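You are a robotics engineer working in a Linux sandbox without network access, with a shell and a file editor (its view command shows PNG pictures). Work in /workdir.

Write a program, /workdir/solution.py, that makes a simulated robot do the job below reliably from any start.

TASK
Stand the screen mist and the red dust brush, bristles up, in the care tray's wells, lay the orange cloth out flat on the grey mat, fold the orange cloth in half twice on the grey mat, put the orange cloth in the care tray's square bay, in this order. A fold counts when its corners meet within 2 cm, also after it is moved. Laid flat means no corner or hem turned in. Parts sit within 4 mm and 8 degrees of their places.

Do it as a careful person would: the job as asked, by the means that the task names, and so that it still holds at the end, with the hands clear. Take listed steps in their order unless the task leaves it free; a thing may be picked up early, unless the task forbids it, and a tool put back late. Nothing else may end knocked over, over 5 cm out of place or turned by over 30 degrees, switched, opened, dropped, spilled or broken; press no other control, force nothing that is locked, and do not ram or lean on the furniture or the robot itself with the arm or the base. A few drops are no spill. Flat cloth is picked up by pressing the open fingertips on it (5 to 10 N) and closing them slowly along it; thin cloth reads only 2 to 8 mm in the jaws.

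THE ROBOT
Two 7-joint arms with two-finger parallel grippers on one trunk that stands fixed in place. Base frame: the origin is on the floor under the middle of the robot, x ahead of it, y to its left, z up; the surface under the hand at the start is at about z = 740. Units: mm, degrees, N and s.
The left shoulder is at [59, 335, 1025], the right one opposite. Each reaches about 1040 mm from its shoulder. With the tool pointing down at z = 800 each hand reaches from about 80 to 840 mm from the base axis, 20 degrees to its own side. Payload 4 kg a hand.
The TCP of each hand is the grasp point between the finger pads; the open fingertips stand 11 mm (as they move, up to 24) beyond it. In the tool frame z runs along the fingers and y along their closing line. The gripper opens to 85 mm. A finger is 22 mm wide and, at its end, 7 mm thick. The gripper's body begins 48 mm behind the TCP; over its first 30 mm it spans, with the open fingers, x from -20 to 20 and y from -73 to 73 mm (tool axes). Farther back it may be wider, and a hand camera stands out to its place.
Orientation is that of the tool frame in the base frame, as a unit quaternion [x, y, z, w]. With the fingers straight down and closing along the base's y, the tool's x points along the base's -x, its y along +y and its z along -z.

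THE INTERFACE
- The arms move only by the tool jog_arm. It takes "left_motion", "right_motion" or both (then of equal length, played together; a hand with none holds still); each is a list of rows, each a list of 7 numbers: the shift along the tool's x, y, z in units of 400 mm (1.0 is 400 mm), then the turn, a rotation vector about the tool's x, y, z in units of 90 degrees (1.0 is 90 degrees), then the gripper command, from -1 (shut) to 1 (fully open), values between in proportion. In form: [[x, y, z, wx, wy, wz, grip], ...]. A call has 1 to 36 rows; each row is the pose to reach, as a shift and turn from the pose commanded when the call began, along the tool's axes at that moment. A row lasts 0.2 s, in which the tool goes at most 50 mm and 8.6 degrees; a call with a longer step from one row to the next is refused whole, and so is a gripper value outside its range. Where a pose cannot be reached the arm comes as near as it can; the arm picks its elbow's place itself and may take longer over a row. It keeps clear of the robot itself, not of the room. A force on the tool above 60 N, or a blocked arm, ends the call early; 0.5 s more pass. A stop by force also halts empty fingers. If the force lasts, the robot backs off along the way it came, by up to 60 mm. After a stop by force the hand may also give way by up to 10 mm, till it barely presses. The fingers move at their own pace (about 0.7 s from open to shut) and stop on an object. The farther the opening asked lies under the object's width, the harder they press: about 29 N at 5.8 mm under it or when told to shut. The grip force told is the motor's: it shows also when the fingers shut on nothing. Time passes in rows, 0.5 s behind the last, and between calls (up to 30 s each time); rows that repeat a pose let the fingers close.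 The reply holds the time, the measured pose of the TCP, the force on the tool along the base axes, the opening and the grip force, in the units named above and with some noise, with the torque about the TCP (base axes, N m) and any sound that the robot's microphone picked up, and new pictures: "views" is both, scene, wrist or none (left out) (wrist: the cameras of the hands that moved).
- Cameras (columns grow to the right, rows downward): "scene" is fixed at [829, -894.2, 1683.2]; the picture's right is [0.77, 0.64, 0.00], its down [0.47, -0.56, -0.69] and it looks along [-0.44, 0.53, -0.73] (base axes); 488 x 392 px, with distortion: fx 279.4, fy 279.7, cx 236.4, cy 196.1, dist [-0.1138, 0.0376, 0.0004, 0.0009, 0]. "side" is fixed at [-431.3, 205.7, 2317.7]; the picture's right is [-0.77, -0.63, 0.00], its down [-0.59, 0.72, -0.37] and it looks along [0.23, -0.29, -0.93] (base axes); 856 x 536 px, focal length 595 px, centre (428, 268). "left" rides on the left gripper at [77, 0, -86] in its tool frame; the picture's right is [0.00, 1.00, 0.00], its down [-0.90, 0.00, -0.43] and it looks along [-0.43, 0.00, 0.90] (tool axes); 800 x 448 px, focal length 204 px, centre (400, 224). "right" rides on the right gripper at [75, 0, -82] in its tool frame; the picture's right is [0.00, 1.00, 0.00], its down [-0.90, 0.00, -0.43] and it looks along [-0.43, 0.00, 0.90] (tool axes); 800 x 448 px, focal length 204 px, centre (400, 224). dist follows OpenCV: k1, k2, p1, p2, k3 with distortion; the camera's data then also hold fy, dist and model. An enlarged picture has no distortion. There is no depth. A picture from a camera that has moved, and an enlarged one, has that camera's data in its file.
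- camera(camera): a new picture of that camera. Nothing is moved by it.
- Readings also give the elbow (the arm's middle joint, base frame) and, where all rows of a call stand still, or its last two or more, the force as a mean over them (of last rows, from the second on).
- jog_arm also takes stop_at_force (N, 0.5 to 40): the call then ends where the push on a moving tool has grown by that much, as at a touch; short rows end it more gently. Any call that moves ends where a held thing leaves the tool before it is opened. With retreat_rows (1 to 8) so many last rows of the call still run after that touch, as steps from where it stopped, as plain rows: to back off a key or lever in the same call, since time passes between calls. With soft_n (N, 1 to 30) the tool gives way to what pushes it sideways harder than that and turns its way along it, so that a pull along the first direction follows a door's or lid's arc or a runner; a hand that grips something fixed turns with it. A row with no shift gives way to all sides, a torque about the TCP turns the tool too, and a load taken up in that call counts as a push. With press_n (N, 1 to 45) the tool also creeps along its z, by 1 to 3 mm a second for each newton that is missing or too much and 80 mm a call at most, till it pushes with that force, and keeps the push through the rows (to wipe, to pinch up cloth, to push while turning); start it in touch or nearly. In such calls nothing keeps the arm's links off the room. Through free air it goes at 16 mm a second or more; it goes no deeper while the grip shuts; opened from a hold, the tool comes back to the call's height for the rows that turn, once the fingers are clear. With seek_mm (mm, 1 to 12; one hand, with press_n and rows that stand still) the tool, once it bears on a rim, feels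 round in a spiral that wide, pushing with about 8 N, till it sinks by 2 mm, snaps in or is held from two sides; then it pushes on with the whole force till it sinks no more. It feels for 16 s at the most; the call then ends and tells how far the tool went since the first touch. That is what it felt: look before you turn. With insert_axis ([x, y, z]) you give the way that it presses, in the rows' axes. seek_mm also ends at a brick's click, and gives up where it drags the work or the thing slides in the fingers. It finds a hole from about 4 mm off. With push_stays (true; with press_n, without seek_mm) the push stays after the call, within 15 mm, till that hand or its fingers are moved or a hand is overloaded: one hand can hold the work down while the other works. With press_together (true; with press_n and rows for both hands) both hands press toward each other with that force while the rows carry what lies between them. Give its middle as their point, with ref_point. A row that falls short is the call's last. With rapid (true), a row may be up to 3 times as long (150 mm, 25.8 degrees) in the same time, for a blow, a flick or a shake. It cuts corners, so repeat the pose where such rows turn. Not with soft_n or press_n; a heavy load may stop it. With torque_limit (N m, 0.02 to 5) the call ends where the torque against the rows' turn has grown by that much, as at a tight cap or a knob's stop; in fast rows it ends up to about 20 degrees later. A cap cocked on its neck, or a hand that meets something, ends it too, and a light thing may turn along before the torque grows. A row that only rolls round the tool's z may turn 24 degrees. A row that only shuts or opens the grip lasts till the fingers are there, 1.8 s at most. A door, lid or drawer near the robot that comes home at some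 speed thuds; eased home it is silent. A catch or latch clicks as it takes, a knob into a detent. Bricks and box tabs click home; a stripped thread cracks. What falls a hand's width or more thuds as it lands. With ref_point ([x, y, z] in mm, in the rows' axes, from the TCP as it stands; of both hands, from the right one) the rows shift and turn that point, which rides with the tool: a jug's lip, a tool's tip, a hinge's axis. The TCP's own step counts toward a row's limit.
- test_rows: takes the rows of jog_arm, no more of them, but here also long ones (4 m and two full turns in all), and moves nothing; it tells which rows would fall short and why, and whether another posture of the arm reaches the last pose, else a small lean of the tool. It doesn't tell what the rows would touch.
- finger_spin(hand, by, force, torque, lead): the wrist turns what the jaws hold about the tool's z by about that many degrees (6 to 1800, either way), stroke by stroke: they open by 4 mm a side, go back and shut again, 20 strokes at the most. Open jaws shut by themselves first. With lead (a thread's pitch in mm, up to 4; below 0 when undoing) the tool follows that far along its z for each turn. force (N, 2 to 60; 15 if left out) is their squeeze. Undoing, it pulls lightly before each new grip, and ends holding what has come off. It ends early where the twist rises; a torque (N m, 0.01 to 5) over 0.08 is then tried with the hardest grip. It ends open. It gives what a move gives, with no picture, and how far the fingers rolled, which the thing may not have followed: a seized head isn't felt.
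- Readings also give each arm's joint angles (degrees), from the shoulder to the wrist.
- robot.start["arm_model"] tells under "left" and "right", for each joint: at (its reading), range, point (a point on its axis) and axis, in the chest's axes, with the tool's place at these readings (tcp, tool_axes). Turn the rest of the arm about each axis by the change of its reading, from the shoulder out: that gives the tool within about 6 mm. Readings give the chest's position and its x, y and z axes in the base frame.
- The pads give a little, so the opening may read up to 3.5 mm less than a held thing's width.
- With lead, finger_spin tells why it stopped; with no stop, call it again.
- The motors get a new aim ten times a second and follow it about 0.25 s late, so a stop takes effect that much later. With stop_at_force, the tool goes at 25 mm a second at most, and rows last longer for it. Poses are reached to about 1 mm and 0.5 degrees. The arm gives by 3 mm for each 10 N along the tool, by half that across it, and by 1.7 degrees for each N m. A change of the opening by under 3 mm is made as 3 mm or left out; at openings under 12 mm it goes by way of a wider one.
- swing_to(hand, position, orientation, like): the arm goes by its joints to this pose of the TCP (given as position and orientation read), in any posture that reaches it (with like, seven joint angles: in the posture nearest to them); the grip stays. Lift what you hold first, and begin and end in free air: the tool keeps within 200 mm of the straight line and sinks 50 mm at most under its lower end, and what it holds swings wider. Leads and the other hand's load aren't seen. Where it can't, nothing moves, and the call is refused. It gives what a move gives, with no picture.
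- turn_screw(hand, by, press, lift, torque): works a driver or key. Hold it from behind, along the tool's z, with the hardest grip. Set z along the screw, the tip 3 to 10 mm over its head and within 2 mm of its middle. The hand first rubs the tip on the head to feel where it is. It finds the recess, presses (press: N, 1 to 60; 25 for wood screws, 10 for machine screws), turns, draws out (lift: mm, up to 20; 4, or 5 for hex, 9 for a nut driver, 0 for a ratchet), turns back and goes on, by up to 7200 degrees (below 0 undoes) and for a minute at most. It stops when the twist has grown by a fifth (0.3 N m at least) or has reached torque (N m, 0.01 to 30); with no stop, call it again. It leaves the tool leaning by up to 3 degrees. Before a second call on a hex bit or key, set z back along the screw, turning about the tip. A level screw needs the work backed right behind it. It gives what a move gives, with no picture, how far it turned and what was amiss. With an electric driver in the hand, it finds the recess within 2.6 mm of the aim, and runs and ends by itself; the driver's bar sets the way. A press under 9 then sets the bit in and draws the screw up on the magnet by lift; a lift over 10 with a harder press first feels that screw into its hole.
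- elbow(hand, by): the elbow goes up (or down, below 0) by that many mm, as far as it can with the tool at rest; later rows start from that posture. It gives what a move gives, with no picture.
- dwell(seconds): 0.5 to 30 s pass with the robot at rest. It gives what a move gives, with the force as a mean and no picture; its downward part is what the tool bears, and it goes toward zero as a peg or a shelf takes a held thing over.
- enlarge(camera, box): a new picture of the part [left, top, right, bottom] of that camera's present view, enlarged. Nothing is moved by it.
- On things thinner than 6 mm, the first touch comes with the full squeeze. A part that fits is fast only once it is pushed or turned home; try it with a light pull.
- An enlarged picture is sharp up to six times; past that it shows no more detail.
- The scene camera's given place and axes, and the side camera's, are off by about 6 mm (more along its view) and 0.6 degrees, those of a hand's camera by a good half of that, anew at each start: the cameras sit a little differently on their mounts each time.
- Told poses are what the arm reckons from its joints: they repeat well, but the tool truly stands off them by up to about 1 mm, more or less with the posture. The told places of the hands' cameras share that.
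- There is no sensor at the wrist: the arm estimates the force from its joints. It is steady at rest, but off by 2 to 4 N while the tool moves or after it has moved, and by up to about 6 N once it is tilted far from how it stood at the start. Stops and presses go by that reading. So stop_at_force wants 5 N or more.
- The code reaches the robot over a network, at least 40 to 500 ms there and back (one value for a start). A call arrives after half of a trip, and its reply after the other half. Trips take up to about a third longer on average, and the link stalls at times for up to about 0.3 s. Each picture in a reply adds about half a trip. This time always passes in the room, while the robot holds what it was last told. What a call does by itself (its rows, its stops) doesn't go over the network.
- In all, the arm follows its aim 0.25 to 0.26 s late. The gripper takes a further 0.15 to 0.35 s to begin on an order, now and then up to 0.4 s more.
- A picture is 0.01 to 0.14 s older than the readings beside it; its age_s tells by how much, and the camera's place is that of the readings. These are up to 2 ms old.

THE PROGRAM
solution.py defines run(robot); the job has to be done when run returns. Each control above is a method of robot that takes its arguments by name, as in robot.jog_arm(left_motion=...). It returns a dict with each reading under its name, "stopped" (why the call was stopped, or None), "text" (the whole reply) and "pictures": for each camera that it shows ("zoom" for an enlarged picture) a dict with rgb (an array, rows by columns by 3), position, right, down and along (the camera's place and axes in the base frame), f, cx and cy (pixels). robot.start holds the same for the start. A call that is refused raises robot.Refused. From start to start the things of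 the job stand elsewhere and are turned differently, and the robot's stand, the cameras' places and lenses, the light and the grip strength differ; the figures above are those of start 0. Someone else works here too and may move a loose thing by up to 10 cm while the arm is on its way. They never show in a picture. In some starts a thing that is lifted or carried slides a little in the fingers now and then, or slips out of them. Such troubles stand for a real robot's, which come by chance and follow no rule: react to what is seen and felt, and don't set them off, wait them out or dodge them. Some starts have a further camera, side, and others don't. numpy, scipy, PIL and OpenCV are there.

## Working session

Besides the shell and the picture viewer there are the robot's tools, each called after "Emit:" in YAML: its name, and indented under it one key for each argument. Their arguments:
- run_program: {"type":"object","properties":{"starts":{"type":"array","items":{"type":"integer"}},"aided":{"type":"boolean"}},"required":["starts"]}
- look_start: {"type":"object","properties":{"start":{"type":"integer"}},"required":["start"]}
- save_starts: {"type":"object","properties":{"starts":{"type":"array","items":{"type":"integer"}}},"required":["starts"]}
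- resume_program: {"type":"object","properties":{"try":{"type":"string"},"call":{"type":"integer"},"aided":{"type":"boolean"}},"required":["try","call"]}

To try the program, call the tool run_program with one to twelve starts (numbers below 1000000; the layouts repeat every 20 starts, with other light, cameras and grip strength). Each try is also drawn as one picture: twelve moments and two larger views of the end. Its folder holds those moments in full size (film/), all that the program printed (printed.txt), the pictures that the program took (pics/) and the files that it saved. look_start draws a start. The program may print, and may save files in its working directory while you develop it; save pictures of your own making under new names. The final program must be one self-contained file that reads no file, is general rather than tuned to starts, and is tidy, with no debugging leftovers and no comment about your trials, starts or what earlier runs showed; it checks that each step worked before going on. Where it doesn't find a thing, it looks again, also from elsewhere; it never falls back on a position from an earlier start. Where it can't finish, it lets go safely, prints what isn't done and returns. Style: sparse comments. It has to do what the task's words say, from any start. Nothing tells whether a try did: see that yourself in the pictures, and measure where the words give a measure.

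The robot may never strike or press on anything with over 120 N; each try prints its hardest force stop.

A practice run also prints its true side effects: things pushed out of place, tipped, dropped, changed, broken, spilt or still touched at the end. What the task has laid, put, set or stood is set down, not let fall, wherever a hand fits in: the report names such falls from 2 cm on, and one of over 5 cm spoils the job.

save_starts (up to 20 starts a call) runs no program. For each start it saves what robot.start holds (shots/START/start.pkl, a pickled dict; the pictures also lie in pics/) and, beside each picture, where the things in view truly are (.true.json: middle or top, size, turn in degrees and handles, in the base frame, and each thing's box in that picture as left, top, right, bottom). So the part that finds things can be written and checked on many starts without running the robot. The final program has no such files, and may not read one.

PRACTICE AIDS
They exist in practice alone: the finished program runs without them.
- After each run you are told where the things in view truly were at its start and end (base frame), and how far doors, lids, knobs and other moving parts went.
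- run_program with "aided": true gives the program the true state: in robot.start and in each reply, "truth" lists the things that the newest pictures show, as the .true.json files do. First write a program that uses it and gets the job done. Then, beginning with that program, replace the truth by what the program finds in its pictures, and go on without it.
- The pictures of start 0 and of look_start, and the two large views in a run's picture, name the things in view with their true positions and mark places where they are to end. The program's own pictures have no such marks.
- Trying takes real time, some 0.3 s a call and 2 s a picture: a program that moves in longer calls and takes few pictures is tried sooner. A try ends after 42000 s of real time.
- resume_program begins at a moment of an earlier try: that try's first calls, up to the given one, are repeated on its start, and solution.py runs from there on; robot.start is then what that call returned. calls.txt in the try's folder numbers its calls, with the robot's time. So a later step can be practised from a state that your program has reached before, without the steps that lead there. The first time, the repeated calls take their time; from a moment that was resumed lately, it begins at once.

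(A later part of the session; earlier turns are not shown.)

View /workdir/tmp/a.png

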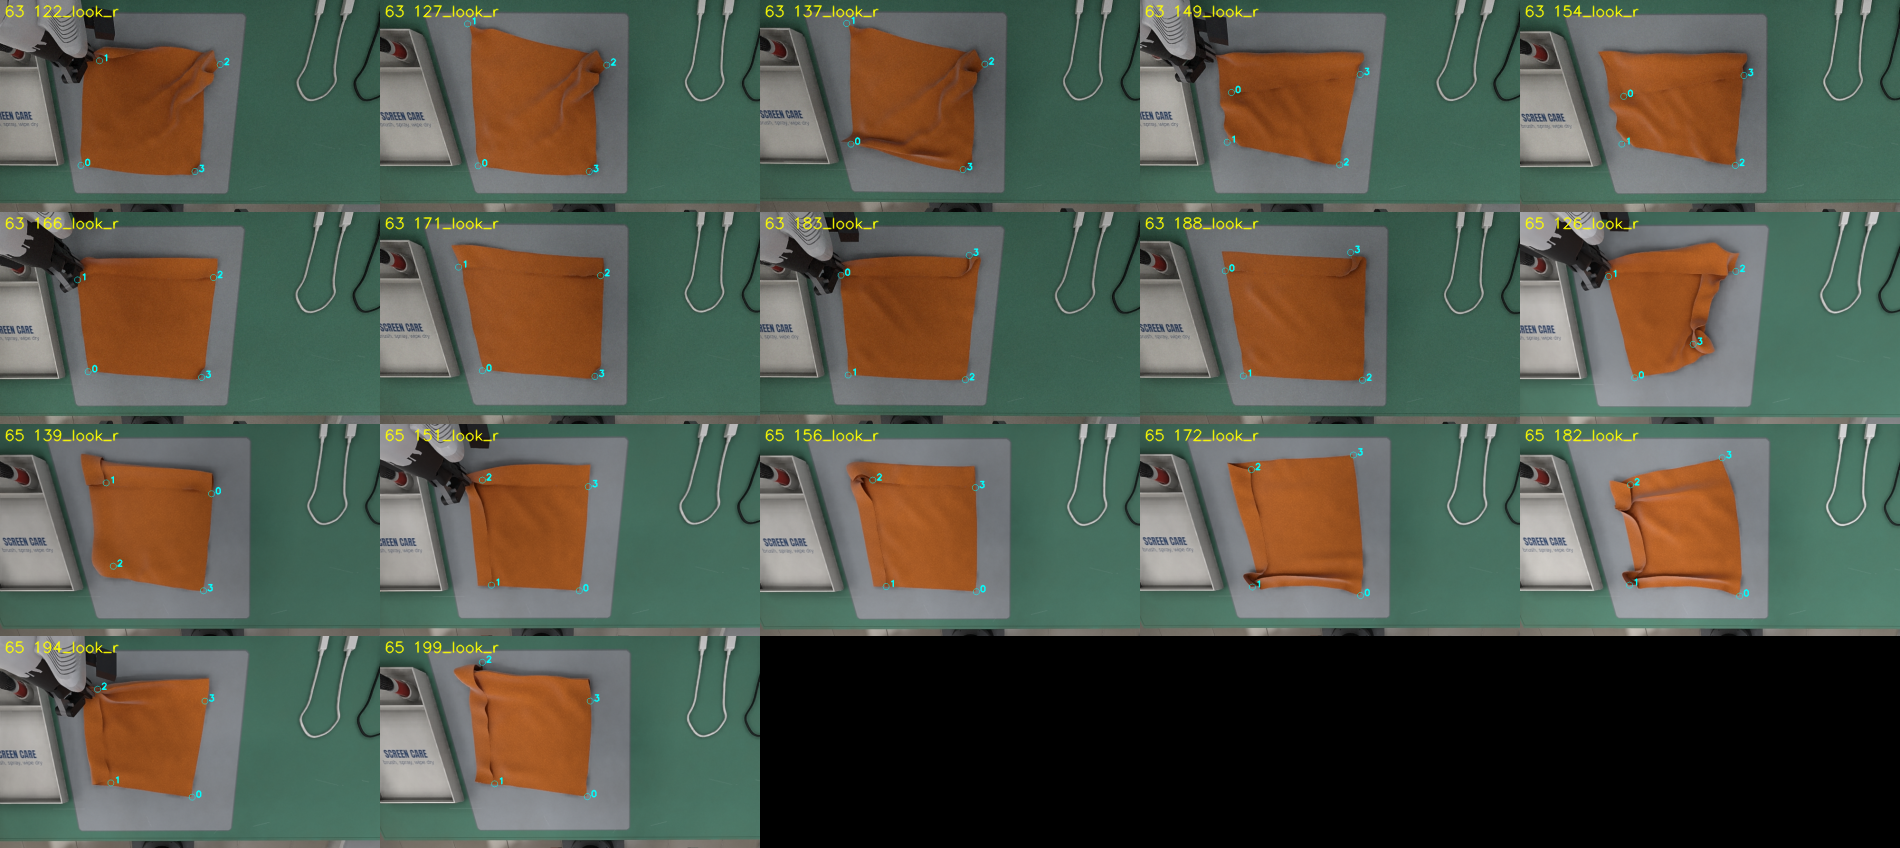

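```bash
cd /workdir && cat build.sh && wc -l src/*.py && cat src/fold.py
```

```text
#!/bin/bash
cd /workdir/src; L=""; for f in base const vis shape bench rig tray items cloth fold; do [ -f $f.py ] && L="$L $f.py"; done
cat $L $(for a in "$@"; do echo $a.py; done) > ../solution.py; python3 -m py_compile ../solution.py; date
   185 src/base.py
    78 src/bench.py
    47 src/blog.py
   352 src/cloth.py
    17 src/const.py
    50 src/dev.py
    22 src/exp1.py
    16 src/exp10.py
     9 src/exp11.py
     6 src/exp12.py
    44 src/exp13.py
    18 src/exp14.py
    26 src/exp15.py
    23 src/exp16.py
    29 src/exp17.py
    26 src/exp18.py
    23 src/exp19.py
    12 src/exp2.py
    20 src/exp20.py
     9 src/exp21.py
    10 src/exp22.py
    26 src/exp23.py
    33 src/exp24.py
    33 src/exp25.py
    39 src/exp26.py
    44 src/exp27.py
    42 src/exp28.py
     9 src/exp29.py
    19 src/exp3.py
    20 src/exp30.py
    37 src/exp31.py
     7 src/exp32.py
     9 src/exp33.py
    17 src/exp4.py
    32 src/exp5.py
    58 src/exp6.py
    65 src/exp7.py
    74 src/exp8.py
    89 src/exp9.py
   207 src/fold.py
     6 src/guard.py
   188 src/items.py
    17 src/resume.py
    89 src/rig.py
   102 src/shape.py
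    10 src/t.py
   153 src/tray.py
   135 src/vis.py
    71 src/xlib.py
  2653 total


def rolled(tilt, way, angle):
    """The tilt with the wrist swung toward way, about the fingertips."""
    turned = tilt_of(Rotation.from_rotvec(at(normal(way), 0) * angle, degrees=True) * turn_of(tilt))
    turned[0] = tilt[0] + wrap(turned[0] - tilt[0])
    return turned


def to_heel(tilt, opening):
    """From the TCP to the fingertips' edge on the side of the camera."""
    return turn_of(tilt).apply([11, 0, tip_length(opening)])


CREASE=[-3.0]; ROLL=[25]
TOW = ((-128, -290, 22, 20, 0), (-126, -170, 40, 5, 0), (-110, -90, 62, -5, 5), (-88, -25, 62, -15, 10), (-45, 22, 50, -30, 15))


class Folder(Cloth):
    """Folds the cloth by lifting it along its middle line, and puts it away."""

    def ridge_pose(self, h, xy, z, tilt, way, roll=0.0, opening=None):
        """The fingertips over xy and clear of z; for more reach the hand rolls about the ridge that it holds."""
        side = np.sign(way @ (self.arms[h].shoulder[:2] - xy))
        for extra in np.arange(0, 46, 3.0):
            leaned = rolled(tilt, way, roll + side * extra)
            x, y, fingers = turn_of(leaned).as_matrix().T
            p = at(xy, z + 11 * abs(x[2]) + ((opening or 0) / 2 + 7) * abs(y[2])) - fingers * tip_length(opening or 0)
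            if self.arms[h].slack(p, leaned) > 12:
                return p, leaned, opening
        p = at(xy, z + 8) - turn_of(tilt).apply([0, 0, tip_length(opening or 0)])
        return p, self.lean_to_reach(h, p, tilt), opening

    def lay_down(self, ends, tilts, way, course, floor, low, roll=0.0):
        """Trails the cloth along the course (way to go, height, share of the roll), then slips the fingers off it."""
        def pose(h, back, height, share, opening=None):
            return self.ridge_pose(h, ends[h] - way * back, floor + height, tilts[h], way, roll * share, opening)

        self.carry({h: [pose(h, *course[0])] for h in ends}, step=25, hold=1)
        self.carry({h: [pose(h, *point) for point in course[1:] + [(0, low, 1)]] for h in ends}, step=20)
        wide = 40 if roll else 50
        paths = {h: [pose(h, -w / 2, low, 1, w) for w in range(10, wide + 1, 10)]
                 + [pose(h, -wide / 2 - on, low + up, 1, wide) for on, up in ((0, 0), (15, 20), (25, 55))] for h in ends}
        if not self.run(paths, step=12):
            self.run({h: [(self.pos(h) + UP * 5, None, wide)] for h in ends}, hold=3)
            self.rise(ends)
        self.grips = {}

    def lay_ridge(self, middle, way, hang, drag, low, roll):
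        """Lifts the ridge that the hands hold, and lays it down along way with its middle at that place."""
        tips = {h: (self.pos(h) + self.rot(h).apply([0, 0, tip_length(0)]))[:2] for h in HANDS}
        ridge = tips["left"] - tips["right"]
        half = normal(way) * np.sign(normal(way) @ ridge) * norm(ridge) / 2
        tilts = {h: k.tilt + vec(wrap(heading(half) - heading(ridge)), 0, 0) for h, k in self.grips.items()}
        self.carry({h: [self.ridge_pose(h, tips[h], self.z + hang + 5, self.grips[h].tilt, way)] for h in HANDS}, step=20)
        course = [(hang + 35 + drag, hang + 28, 0), (hang + 25 + drag, hang + 3, 0), (hang - 20 + 0.7 * drag, hang - 32, 0),
                  (50 + 0.6 * drag, 48, 0.6), (20, 13 + low, 1)]
        self.lay_down({h: middle + half * SIDE[h] for h in HANDS}, tilts, way, course, self.z, low, roll)

    def fold_once(self, square, span):
        """Lifts the cloth by the middles of its far and near hems and lays it down to the left."""
        pinches = {}
        for h in HANDS:
            place = square.world(SIDE[h] * (square.half[0] - 13), 0)
            tilt = self.level_tilt(h, [place], square.angle, 150)
            if tilt is None:
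                return False
            pinches[h] = Pinch(place + to_tip(tilt)[:2] - turn_of(tilt).apply([0, 0, tip_length(0)])[:2], square.axes[1], span, tilt=tilt)
        self.run({h: [(at(k.start, self.z + 170), self.lean_to_reach(h, at(k.start, self.z + 170), k.tilt))] for h, k in pinches.items()})
        if not self.pinch(pinches):
            return False
        self.lay_ridge(self.mat.world(self.centre(), 60), self.mat.axes[1], square.half[1] - span / 2, 45, 7, 0)
        return True

    def hem(self, h, edge, inward, places=(-36, -10, 0, 10, 36)):
        """Where the cloth begins near that edge, from close by."""
        pic = self.picture(h, lift_to(Frame(edge, 0, (50, 30)).corners(), self.z))
        mask, steps = orange(pic["rgb"]) * 1.0, np.arange(-25, 25, 0.5)
        lines = [sample(pic, mask, lift_to(edge + normal(inward) * u + steps[:, None] * inward, self.z + 1)) > 0.5 for u in places]
        found = [steps[np.argmax(line)] for line in lines if line.any()]
        return edge + inward * (np.median(found) if found else 0.0)

    def bare_lower_layer(self, strip, span, depth):
        """The flat fingertips draw the upper layer back from the open edge, then rock onto the lower one."""
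        across, edge = strip.axes[1], strip.world(0, -strip.half[1])
        flat, rocked = vec(strip.angle - 90, 2, 0), vec(strip.angle - 90, -22, 0)
        self.go("right", at(edge - across * 8, self.z + 20) - to_heel(flat, span), flat, hold=1)
        edge = self.hem("right", edge, across)
        self.go("right", at(edge - across * 8, self.z + 4) - to_heel(flat, span), step=12)
        self.run({"right": [(None,)] * 5 + [(self.pos("right") + at(across, 0) * (8 + depth),)]}, step=3, press_n=6, hold=1)
        self.go("right", self.pos("right") + to_heel(flat, span) - to_heel(rocked, span), rocked, turn=4, hold=1, press_n=8)
        return Pinch(edge + across * depth, strip.axes[0], span, tilt=rocked)

    def lean_on_crease(self, strip, span):
        """Sets the fingertips beside the crease, so that their slanted faces bear on it."""
        across, crease, tilt = strip.axes[1], strip.world(0, strip.half[1]), vec(strip.angle + 90, -14, 0)
        self.run({"left": [(at(crease + across * out, self.z + up) - to_heel(tilt, span),) for out, up in ((20, 80), (0, 20))]}, hold=1)
        start = self.hem("left", crease, -across) + across * CREASE[0]
        self.go("left", at(start, self.z + 4) - to_heel(tilt, span), step=12)
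        return Pinch(start, strip.axes[0], span, tilt=tilt)

    def fold_again(self, strip, span, depth):
        """Lifts the doubled cloth across its middle and lays it down toward the robot."""
        across = strip.axes[1]
        self.run({"left": [(at(strip.world(0, strip.half[1] + 150), self.z + 200), vec(strip.angle + 90, -14, 0), span)],
                  "right": [(at(strip.world(0, -strip.half[1] - 20), self.z + 120), vec(strip.angle - 90, 2, 0), span)]})
        pinches = {"right": self.bare_lower_layer(strip, span, depth), "left": self.lean_on_crease(strip, span)}
        self.run({h: [(None,)] for h in HANDS}, hold=4, press_n=7)
        if not self.gather(pinches, 7):
            return False
        self.stretch(norm(self.tip("left") - self.tip("right")) + 16)
        self.carry({h: [(self.pos(h) + UP * 35 - at(across, 0) * SIDE[h],)] for h in HANDS}, step=15)
        if self.left_behind("right", Frame(pinches["right"].start + across * 30, strip.angle, (4, 6))) > 0.5:
            self.unpinch(HANDS)
            return False
        self.lay_ridge(self.mat.world(-145, -90), -self.mat.axes[0], strip.half[0] - span / 2 + 3, 85, 11, ROLL[0])
        return True

    def left_behind(self, h, patch):
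        """The share of this patch of the mat that cloth still covers."""
        points = patch.world(np.mgrid[-1:1:7j, -1:1:7j].reshape(2, -1).T * patch.half)
        pic = self.picture(h)
        return np.nanmean(sample(pic, orange(pic["rgb"]) * 1.0, lift_to(points, self.z + 1)))

    def stow(self, packet, bay, span):
        """Scoops the folded cloth up by its closed corner and draws it low over the tray's rim into the bay."""
        out = unit(packet.axes[1] - packet.axes[0])
        pinch = Pinch.at_hem(packet.world(-packet.half[0], packet.half[1]) + out * 3, -out, span)
        pinch.tilt = vec(packet.angle + 45, 0, 0)
        self.go("right", *self.rest_pose("right"))
        if not self.pinch({"left": pinch}):
            return False
        for u, v, height, yaw, pitch in TOW:
            self.carry({"left": [self.ridge_pose("left", bay.world(u, v), self.z + height, vec(bay.angle + yaw, pitch, 0), out)]}, step=20)
        way = unit(bay.axes[0] + bay.axes[1])
        self.lay_down({"left": bay.world(35, 54)}, {"left": vec(bay.angle - 45, 15, 0)}, way, [(12, 22, 0)], self.z + FLOOR, 9)
        return True

    def folded(self, length, width, slack):
        """The rectangle that the cloth covers, if it has that size and full corners."""
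        frame, gap = self.look().box(self.mat.angle)
        off = 2 * frame.half - (length, width)
        log('CHECK', off.round(1), round(gap, 1), 'pairs', pairs2(self), 'spread', spread4(self))
        return frame if off.max() < slack and off.min() > -22 and gap < 19 and abs(frame.angle - self.mat.angle) < 20 else None

    def fold_twice(self, attempt):
        """Lays the cloth flat and folds it twice; tells the square that it then covers, None if that went wrong."""
        if not self.fold_once(self.spread(), (46, 76)[attempt % 2]):
            return None
        for span, depth in ((46, 5.5), (46, 9), (76, 5.5)):
            strip = self.folded(CLOTH, CLOTH / 2, 9)
            if not strip:
                return None
            if self.fold_again(strip, span, depth):
                return self.folded(CLOTH / 2, CLOTH / 2, 11)
        return None

    def in_bay(self):
        """Whether the cloth lies in the bay, still folded."""
        bay = self.tray.world(BAY, 0)
        p = at(bay - vec(30, 0), self.z + 260)
        self.go("left", p, self.reachable("left", p, 0, 20), 85, hold=1)
        sight = Sight([self.picture("left", lift_to(Frame(bay, 0, (150, 190)).corners(), self.z))],
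                      Chart(bay, vec(190, 190), self.z + FLOOR + 5))
        frame, gap = sight.box(self.tray.angle)
        log('BAY', (2 * frame.half - CLOTH / 2).round(1), round(gap, 1), ints(frame.middle - bay), 'spread', spread4(self),
            ints(corners_now(self) - at(bay, 744)))
        return sight, 2 * frame.half.max() < CLOTH / 2 + 14 and Frame(bay, self.tray.angle, (98, 98)).outside(sight.line).max() < 0

    def fetch(self, sight):
        """Takes the cloth out of the tray and trails it back onto the mat."""
        for span in SPANS:
            pinch = Pinch(self.tray.world(BAY, 0), self.tray.axes[1], span)
            pinch.tilt = self.level_tilt("left", [pinch.start], self.tray.angle)
            if self.pinch({"left": pinch}):
                lane = np.clip(600 - self.mat.middle[0], -100, -20)
                self.carry({"left": [self.lifted("left", 300)]
                            + [self.tip_pose("left", lane, v, z, 0) for v, z in ((130, 300), (90, 200), (-70, 40), (-110, 14))]}, step=30)
                self.let_go(["left"])
                return
        raise GiveUp("the cloth is not folded in the bay")

    def put_away(self, packet):
        """Tells whether the folded cloth got into the bay as it should."""
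        self.see_tray()
        bay = Frame(self.tray.world(BAY, 0), self.mat.angle + wrap(self.tray.angle - self.mat.angle, 90))
        for span in (52, 66, 52):
            packet = self.folded(CLOTH / 2, CLOTH / 2, 11) if span != 52 or packet is None else packet
            if packet is None:
                return False
            if self.stow(packet, bay, span):
                sight, done = self.in_bay()
                if not done:
                    self.fetch(sight)
                return done
            packet = None
        return False

    def fold_and_stow(self):
        for attempt in range(ATTEMPTS):
            try:
                packet = self.fold_twice(attempt)
                if packet and self.put_away(packet):
                    return
            except Slipped:
                self.recover()
        raise GiveUp("the cloth is not folded in the bay")
```

```bash
cd /workdir && cat src/cloth.py
```

```text
class Pinch:
    """The fingers start span apart along out; the outer one does its share of gathering the cloth."""

    def __init__(self, middle, out, span, share=0.5, tilt=None):
        self.start, self.out, self.span, self.share = np.array(middle[:2], float), unit(out), span, share
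        self.end, self.tilt = self.middle(0), tilt

    @classmethod
    def at_hem(cls, outer, inward, span):
        """The outer fingertip stands on outer, and the inner one stays where it is."""
        return cls(outer + unit(inward) * (span / 2 + 3.5), -inward, span, 1.0)

    @classmethod
    def at_corner(cls, corner, span):
        return [cls.at_hem(corner.tip + corner.inward * 7, corner.inward, span)] + [
            cls.at_hem(corner.tip + corner.legs[leg] * 3 + corner.legs[1 - leg] * 9, corner.legs[leg], span) for leg in (0, 1)]

    @classmethod
    def at_side(cls, sight, corner, other, span):
        """Best closed along the side that leads off from the line to the other hand: then no cloth overhangs the fingers."""
        inward = unit(other - corner.tip)
        down = normal(inward) * np.sign(normal(inward) @ (sight.line.mean(0) - corner.tip))
        leg = corner.legs[1 - corner.leg_to(other)[0]]
        way = toward(heading(down) + np.clip(wrap(heading(leg) - heading(down)), -45, 45))
        steps = np.arange(-25.0, 120)
        for inset in (10, 16, 22, 28):
            line = corner.tip + unit(inward - way * (inward @ way)) * inset + steps[:, None] * way
            covered = np.flatnonzero(sight.covers(line))
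            if len(covered) > span + 12:
                return [cls.at_hem(line[covered[0]] + way * 5, way, span)] + cls.at_corner(corner, span)[:1]
        return cls.at_corner(corner, span)

    def middle(self, opening):
        return self.start - self.out * (self.span - opening) * (self.share - 0.5)

    def footprint(self):
        return self.start + np.linspace(-0.55, 0.4, 20)[:, None] * self.span * self.out


class Hands(Placer):
    """Pinches, carries and lets go of cloth."""

    def __init__(self, robot):
        super().__init__(robot)
        self.grips = {}

    def aim(self, h, pinch):
        """Gives the pinch a tilt for this hand; tells whether the hand reaches it and stays clear of the tray."""
        away = heading(pinch.start - self.arms[h].shoulder[:2])
        pinch.tilt = self.level_tilt(h, [pinch.start, pinch.end], away + wrap(heading(pinch.out) + 90 - away, 180))
        jaws = pinch.start + np.array([[-1], [1]]) * pinch.out * (pinch.span / 2 + 18)
        return pinch.tilt is not None and self.tray.outside(jaws).min() > 16

    def best_pinch(self, h, sight, pinches):
        """The cost and the pinch on the smoothest cloth that the hand reaches well; earlier ones are preferred."""
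        costs = [(min(sight.roughness(k.footprint()), 4) / 2 + k.tilt[1] / 20 + 0.8 * (i > 0), k)
                 for i, k in enumerate(pinches) if self.aim(h, k)]
        return min(costs, key=lambda item: item[0], default=(np.inf, None))

    def clash(self, pinches):
        """Whether the two hands or their cameras would come too near to each other."""
        if len(pinches) < 2:
            return False
        left, right = (at(pinches[h].end, 0) + turn_of(pinches[h].tilt).apply([[0, 0, -110], [77, 0, -110], [0, 0, -300]])
                       for h in HANDS)
        return (np.linalg.norm(left[:, None] - right, axis=2) < np.array([[150, 100, 0], [100, 75, 0], [0, 0, 170]])).any()

    def grips_now(self):
        return {h: Pinch(self.tip(h), k.out, k.span, tilt=self.tilt(h)) for h, k in self.grips.items()}

    def touch_down(self, places, tilts, openings, clear=90):
        """Brings the parted fingertips down to just over the places."""
        def pose(h, height):
            return at(places[h], self.z + height) - to_tip(tilts[h], openings[h]), tilts[h], openings[h]

        def over(h):
            p = pose(h, clear)[0]
            return p, self.lean_to_reach(h, p, tilts[h], spare=5), openings[h]

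        if (self.run({h: [over(h), pose(h, 50)] for h in places})
                and self.run({h: [pose(h, 18), pose(h, 4)] for h in places}, step=25)):
            return True
        self.rise(places)
        return False

    def pinch(self, pinches, press=9, tidy=True):
        """Presses the open fingertips on the cloth and closes them along it; tells whether all hands hold it."""
        if not self.touch_down({h: k.start for h, k in pinches.items()}, {h: k.tilt for h, k in pinches.items()},
                               {h: k.span for h, k in pinches.items()}):
            return False
        self.run({h: [(None,)] for h in pinches}, hold=4, press_n=press)
        return self.gather(pinches, press, tidy)

    def gather(self, pinches, press=9, tidy=True):
        for _ in range(5):
            wide = {h: min(self.width(h), k.span) for h, k in pinches.items()}
            shares = np.linspace(1, 0, int(max(wide.values()) / 6) + 2)[1:]
            if self.run({h: [(self.pos(h) + at(k.middle(w) - k.middle(wide[h]), 0), None, w) for w in shares * wide[h]]
                         for h, k in pinches.items()}, hold=3, press_n=press):
                break
        for h, k in pinches.items():
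            self.grips[h] = k
        self.run({h: [(self.pos(h) + UP * 20,)] for h in pinches}, step=10, hold=1)
        if all(self.holds(h) for h in pinches):
            return True
        self.unpinch(pinches) if tidy else self.let_go(pinches)
        return False

    def holds(self, h):
        return self.width(h) > 0.6

    def tip(self, h):
        return self.pos(h) + to_tip(self.tilt(h))

    def tip_pose(self, h, u, v, height, yaw, pitch=0.0):
        """The pose that has the shut fingertips over this place of the mat."""
        tip = at(self.mat.world(u, v), self.z + height)
        tilt = self.reachable(h, tip + UP * 24, yaw, pitch)
        return tip - to_tip(tilt), tilt

    def lifted(self, h, height):
        tip = at(self.tip(h), self.z + height)
        tilt = self.lean_to_reach(h, tip + UP * 24, self.tilt(h))
        return tip - to_tip(tilt), tilt

    def carry(self, paths, step=40, hold=0):
        self.run(paths, step=step, hold=hold)
        if not all(self.holds(h) and norm(self.pos(h) - path[-1][0]) < 20 for h, path in paths.items()):
            raise Slipped

    def unpinch(self, hands, pull=0.0):
        """Presses the pleat down and draws it open again, as the pinch in reverse."""
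        self.run({h: [(self.pos(h) - UP * (self.tip(h)[2] - self.z - 3),)] for h in hands}, step=10)
        self.run({h: [(None,)] for h in hands}, hold=3, press_n=5)
        paths = {}
        for h in hands:
            k = self.grips.pop(h)
            out = at(toward(heading(k.out) + self.tilt(h)[0] - k.tilt[0]), 0)
            paths[h] = [(self.pos(h) + out * w * (k.share - 0.5), None, w) for w in np.linspace(0, k.span + 5, 10)[1:]]
            paths[h] += [(paths[h][-1][0] + out * s,) for s in np.arange(6, pull + 1, 6)]
        self.run(paths, hold=1, press_n=5)
        self.run({h: [(self.pos(h) + UP * 30,)] for h in hands}, step=15)

    def let_go(self, hands):
        """Opens the hands where they are, low over the bench, and lifts them off."""
        self.run({h: [(None, None, 50)] for h in hands}, hold=3)
        self.rise(hands)
        for h in hands:
            self.grips.pop(h, None)

    def recover(self):
        """After a slip, trails what still hangs from the hands onto the mat and lets go."""
        held = [h for h in self.grips if self.holds(h)]
        free = [h for h in HANDS if h not in held]
        if free:
            self.rise(free, 200)
            self.run({h: [(*self.rest_pose(h), 85)] for h in free})
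        if held:
            paths = {}
            for h in held:
                u, v = self.mat.local(self.tip(h))
                drop = self.tip(h)[2] - self.z
                u = np.clip(u + np.sign(-u) * drop * 0.7, -120, 100) if len(held) > 1 else np.clip(u, -100, 60)
                v = np.clip(v + (len(held) == 1) * SIDE[h] * drop * 0.7, -220, 160)
                paths[h] = [self.tip_pose(h, u, v, 14, self.tilt(h)[0])]
            self.run(paths, step=32)
            self.let_go(held)
        self.grips = {}

    def look(self):
        """Shows the cloth to the cameras of the hands that are free."""
        hands = [h for h in HANDS if h not in self.grips]
        paths = {}
        for h in hands:
            p = at(self.mat.world(-90, 165 * SIDE[h] - (25 if len(hands) > 1 else 105 * SIDE[h])), self.z + 320)
            low = at(self.pos(h), max(self.pos(h)[2], self.z + 130))
            paths[h] = [(low, self.lean_to_reach(h, low, self.tilt(h))), (p, self.reachable(h, p, self.mat.angle, 8), 85)]
        self.run(paths, hold=1)
        area = lift_to(Frame(self.mat.world(-15, -90), self.mat.angle, (225, 340)).corners(), self.z)
        chart = Chart(self.mat.world(0, -90), vec(300, 440), self.z + 1)
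        return Sight([self.picture(h, area) for h in hands], chart, [self.tip(h) for h in self.grips])


class Cloth(Hands):
    """Lays the cloth out flat."""

    def stretch(self, most=390):
        """Draws the hands apart until the cloth between them is taut, and tells how far apart that is."""
        across = self.tip("left") - self.tip("right")
        more = unit(across) * max(most - norm(across), 6) / 2
        self.run({h: [(self.pos(h) + SIDE[h] * more,)] for h in HANDS}, step=2, stop_at_force=5)
        if not all(self.holds(h) for h in HANDS):
            raise Slipped
        return norm(self.tip("left") - self.tip("right"))

    def lay_away(self):
        """Lifts the cloth between both hands and lays it down away from the robot; tells where they then hold it."""
        across = self.tip("left")[:2] - self.tip("right")[:2]
        turn = wrap(self.mat.angle + 90 - heading(across))
        yaws = {h: np.clip(self.tilt(h)[0] + turn, -100, 100) for h in HANDS}

        def poses(width, *places):
            shift = min(0.0, 150 - width / 2)
            return {h: [self.tip_pose(h, u, shift + SIDE[h] * width / 2, z, yaws[h]) for u, z in places] for h in HANDS}

        high = poses(max(norm(across), 190), (-90, 315), (-150, 315))
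        self.carry({h: [self.lifted(h, 170)] + high[h] for h in HANDS}, hold=1)
        width = self.stretch() - 8
        hang = 265 if width < 300 else 215
        end = np.clip(750 - self.mat.middle[0], hang - 180, 115)
        self.carry(poses(width, (end - hang, hang), (end - 50, 50), (end, 14)), step=32)
        return [self.tip(h)[:2] for h in HANDS]

    def pinch_best(self, h, sight, options, misses):
        """Options are costs with the pinches that could serve; after some misses the second best gets its turn."""
        ranked = [(cost + more, pinch) for cost, pinches in options for more, pinch in [self.best_pinch(h, sight, pinches)]]
        ranked = [pinch for cost, pinch in sorted(ranked, key=lambda item: item[0])
                  if cost < np.inf and not self.clash({**self.grips_now(), h: pinch})]
        return bool(ranked) and self.pinch({h: ranked[min(misses // 2 % 2, len(ranked) - 1)]}, tidy=False)

    def turn_over(self):
        """Lays the held cloth down. If it lies doubled, the right hand changes to a free corner and it is laid down again."""
        spent = self.lay_away()
        self.let_go(["right"])
        for misses in range(2):
            sight = self.look()
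            if any(cost < 3.5 and not (a.near(spent) or b.near(spent)) for cost, a, b in sight.pairs(spent)):
                break
            options = [(sight.side_cost(c.tip, spent[0]) + c.cost / 2, Pinch.at_side(sight, c, spent[0], SPANS[misses]))
                       for c in sight.corners if not c.near(spent)]
            if self.pinch_best("right", sight, options, misses):
                spent = self.lay_away()
                break
        self.let_go(list(self.grips))
        return spent

    def trail(self):
        """Hangs the cloth from the right hand and trails it across the mat."""
        lane, yaw = np.clip(600 - self.mat.middle[0], -100, -40), np.clip(self.tilt("right")[0], -45, 60)
        path = [self.lifted("right", 200)] + [self.tip_pose("right", lane, v, z, yaw) for v, z in ((0, 420), (110, 410))]
        self.carry({"right": path}, hold=2)
        self.carry({"right": [self.tip_pose("right", lane, v, z, yaw)
                              for v, z in ((70, 350), (-175, 80), (-245, 18), (-270, 9))]}, step=32)

    def open_up(self, sight, misses):
        """From a heap to a cloth that has hung from both hands; tells where they let go, None after a miss."""
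        def ends(sight, anchor, scale, misses):
            return [(c.cost - norm(c.tip - anchor) / scale, Pinch.at_corner(c, SPANS[misses % 3])) for c in sight.corners]

        aside = at(self.mat.world(-120, 400), self.z + 360)
        self.go("left", aside, self.reachable("left", aside, 0))
        if not self.pinch_best("right", sight, ends(sight, sight.line.mean(0), 60, misses), misses):
            return None
        self.trail()
        for misses in range(4):
            sight = self.look()
            if self.pinch_best("left", sight, ends(sight, self.tip("right")[:2], 35, misses), misses):
                return self.turn_over()
        self.let_go(["right"])
        return []

    def lay_flat(self, span):
        """Lifts the cloth by its near corners and lays it flat toward the robot."""
        hang = CLOTH - span - 8
        end = self.centre() - CLOTH / 2 + span + 30
        yaws = {h: self.mat.angle + 90 * np.sign(self.tilt(h)[0]) for h in HANDS}

        def poses(width, *places):
            return {h: [self.tip_pose(h, u, SIDE[h] * width / 2, z, yaws[h]) for u, z in places] for h in HANDS}

        high = poses(norm(self.tip("left") - self.tip("right")), (-60, hang + 55))
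        self.carry({h: [self.lifted(h, 110)] + high[h] for h in HANDS})
        width = self.stretch() - 8
        self.carry(poses(width, (end + hang + 70, hang + 35)), hold=2)
        self.carry(poses(width, (end + hang + 45, hang - 5), (end + 40, 55), (end - 12, 34), (end - 4, 14), (end, 3)), step=28)
        self.unpinch(HANDS, 12)

    def turn_out(self, sight, spent, misses):
        """Lays the cloth out by two of its corners; tells where it was left untidy, None after a miss."""
        span, ranked = SPANS[misses % 3], []
        for cost, left, right in sight.pairs(spent)[:5]:
            best = {h: self.best_pinch(h, sight, Pinch.at_side(sight, c, other.tip, span))
                    for h, c, other in (("left", left, right), ("right", right, left))}
            cost += sum(more for more, _ in best.values()) / 2
            if cost < np.inf and not self.clash({h: k for h, (_, k) in best.items()}):
                ranked.append((cost, free_hem(left, right), {h: k for h, (_, k) in best.items()}))
        if not ranked:
            return self.open_up(sight, misses)
        _, free, pinches = sorted(ranked, key=lambda item: item[0])[min(misses // 2 % 2, len(ranked) - 1)]
        if not self.pinch(pinches, tidy=False):
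            return None
        if free and all(k.out @ self.mat.axes[0] < -0.5 for k in pinches.values()):
            self.lay_flat(span)
            return []
        return self.turn_over()

    def tug(self, sight, end, pull):
        """Draws the corners of the near (-1) or far (1) hem apart and away from the cloth's middle."""
        square = sight.box(self.mat.angle)[0]
        out = square.axes[0] * end
        tips = {h: sight.tip_toward(out + square.axes[1] * SIDE[h]) for h in HANDS}
        across, slack = unit(tips["left"] - tips["right"]), np.clip(CLOTH - norm(tips["left"] - tips["right"]), 0, 50)
        starts = {h: tips[h] - out * 11 - across * SIDE[h] * 20 for h in HANDS}
        moves = {h: out * pull + across * SIDE[h] * (slack / 2 + 1) for h in HANDS}
        tilts = {h: self.level_tilt(h, [starts[h], starts[h] + moves[h]], square.angle) for h in HANDS}
        if all(tilt is not None for tilt in tilts.values()) and self.touch_down(starts, tilts, dict.fromkeys(HANDS, 20), 60):
            self.run({h: [(None,)] * 4 + [(self.pos(h) + at(moves[h], 0),)] for h in HANDS}, step=5, press_n=6)
            self.run({h: [(self.pos(h) + UP * 45,)] for h in HANDS}, step=25)

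    def smooth(self, sight):
        """Draws the rucks out by the near corners, then by the far ones, and so brings the cloth to its place."""
        for end, beyond in ((-1, 12), (1, 0)):
            square = sight.box(self.mat.angle)[0]
            hem = end * self.mat.local(square.middle)[0] + square.half[0]
            self.tug(sight, end, np.clip(end * self.centre() + CLOTH / 2 + beyond - hem, CLOTH - 2 * square.half[0] + 8, 70))
            sight = self.look()
        return sight

    def centre(self):
        """Where along the mat the cloth's middle is to lie: nearer to the robot on a far mat."""
        return float(np.clip(650 - self.mat.middle[0], -24, 0))

    def flat(self, sight):
        """Whether the cloth lies on the mat at its full size, with no corner or hem turned in."""
        square, gap = sight.box(self.mat.angle)
        return (square.half.min() > CLOTH / 2 - 4.5 and gap < 10 and sight.area > 3.84 * square.half.prod()
                and self.mat.outside(sight.line).max() < 0 and abs(square.angle - self.mat.angle) < 15)

    def spread(self):
        """Works on the cloth until it lies flat, and tells the square that it covers."""
        misses, spent = 0, []
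        for _ in range(ROUNDS):
            sight = self.look()
            for _ in range(2):
                square, gap = sight.box(self.mat.angle)
                if (self.flat(sight) or spent or sight.open < 0.76 or gap > 60 or square.half.min() < 120
                        or abs(square.angle - self.mat.angle) > 15):
                    break
                before, sight = sight, self.smooth(sight)
                if sight.open < before.open + 0.015:
                    break
            if self.flat(sight):
                return sight.box(self.mat.angle)[0]
            try:
                done = self.turn_out(sight, spent, misses) if sight.open > 0.3 else self.open_up(sight, misses)
            except Slipped:
                self.recover()
                done = []
            misses, spent = (misses + 1, spent) if done is None else (0, done)
        raise GiveUp("the cloth does not lie flat")
```

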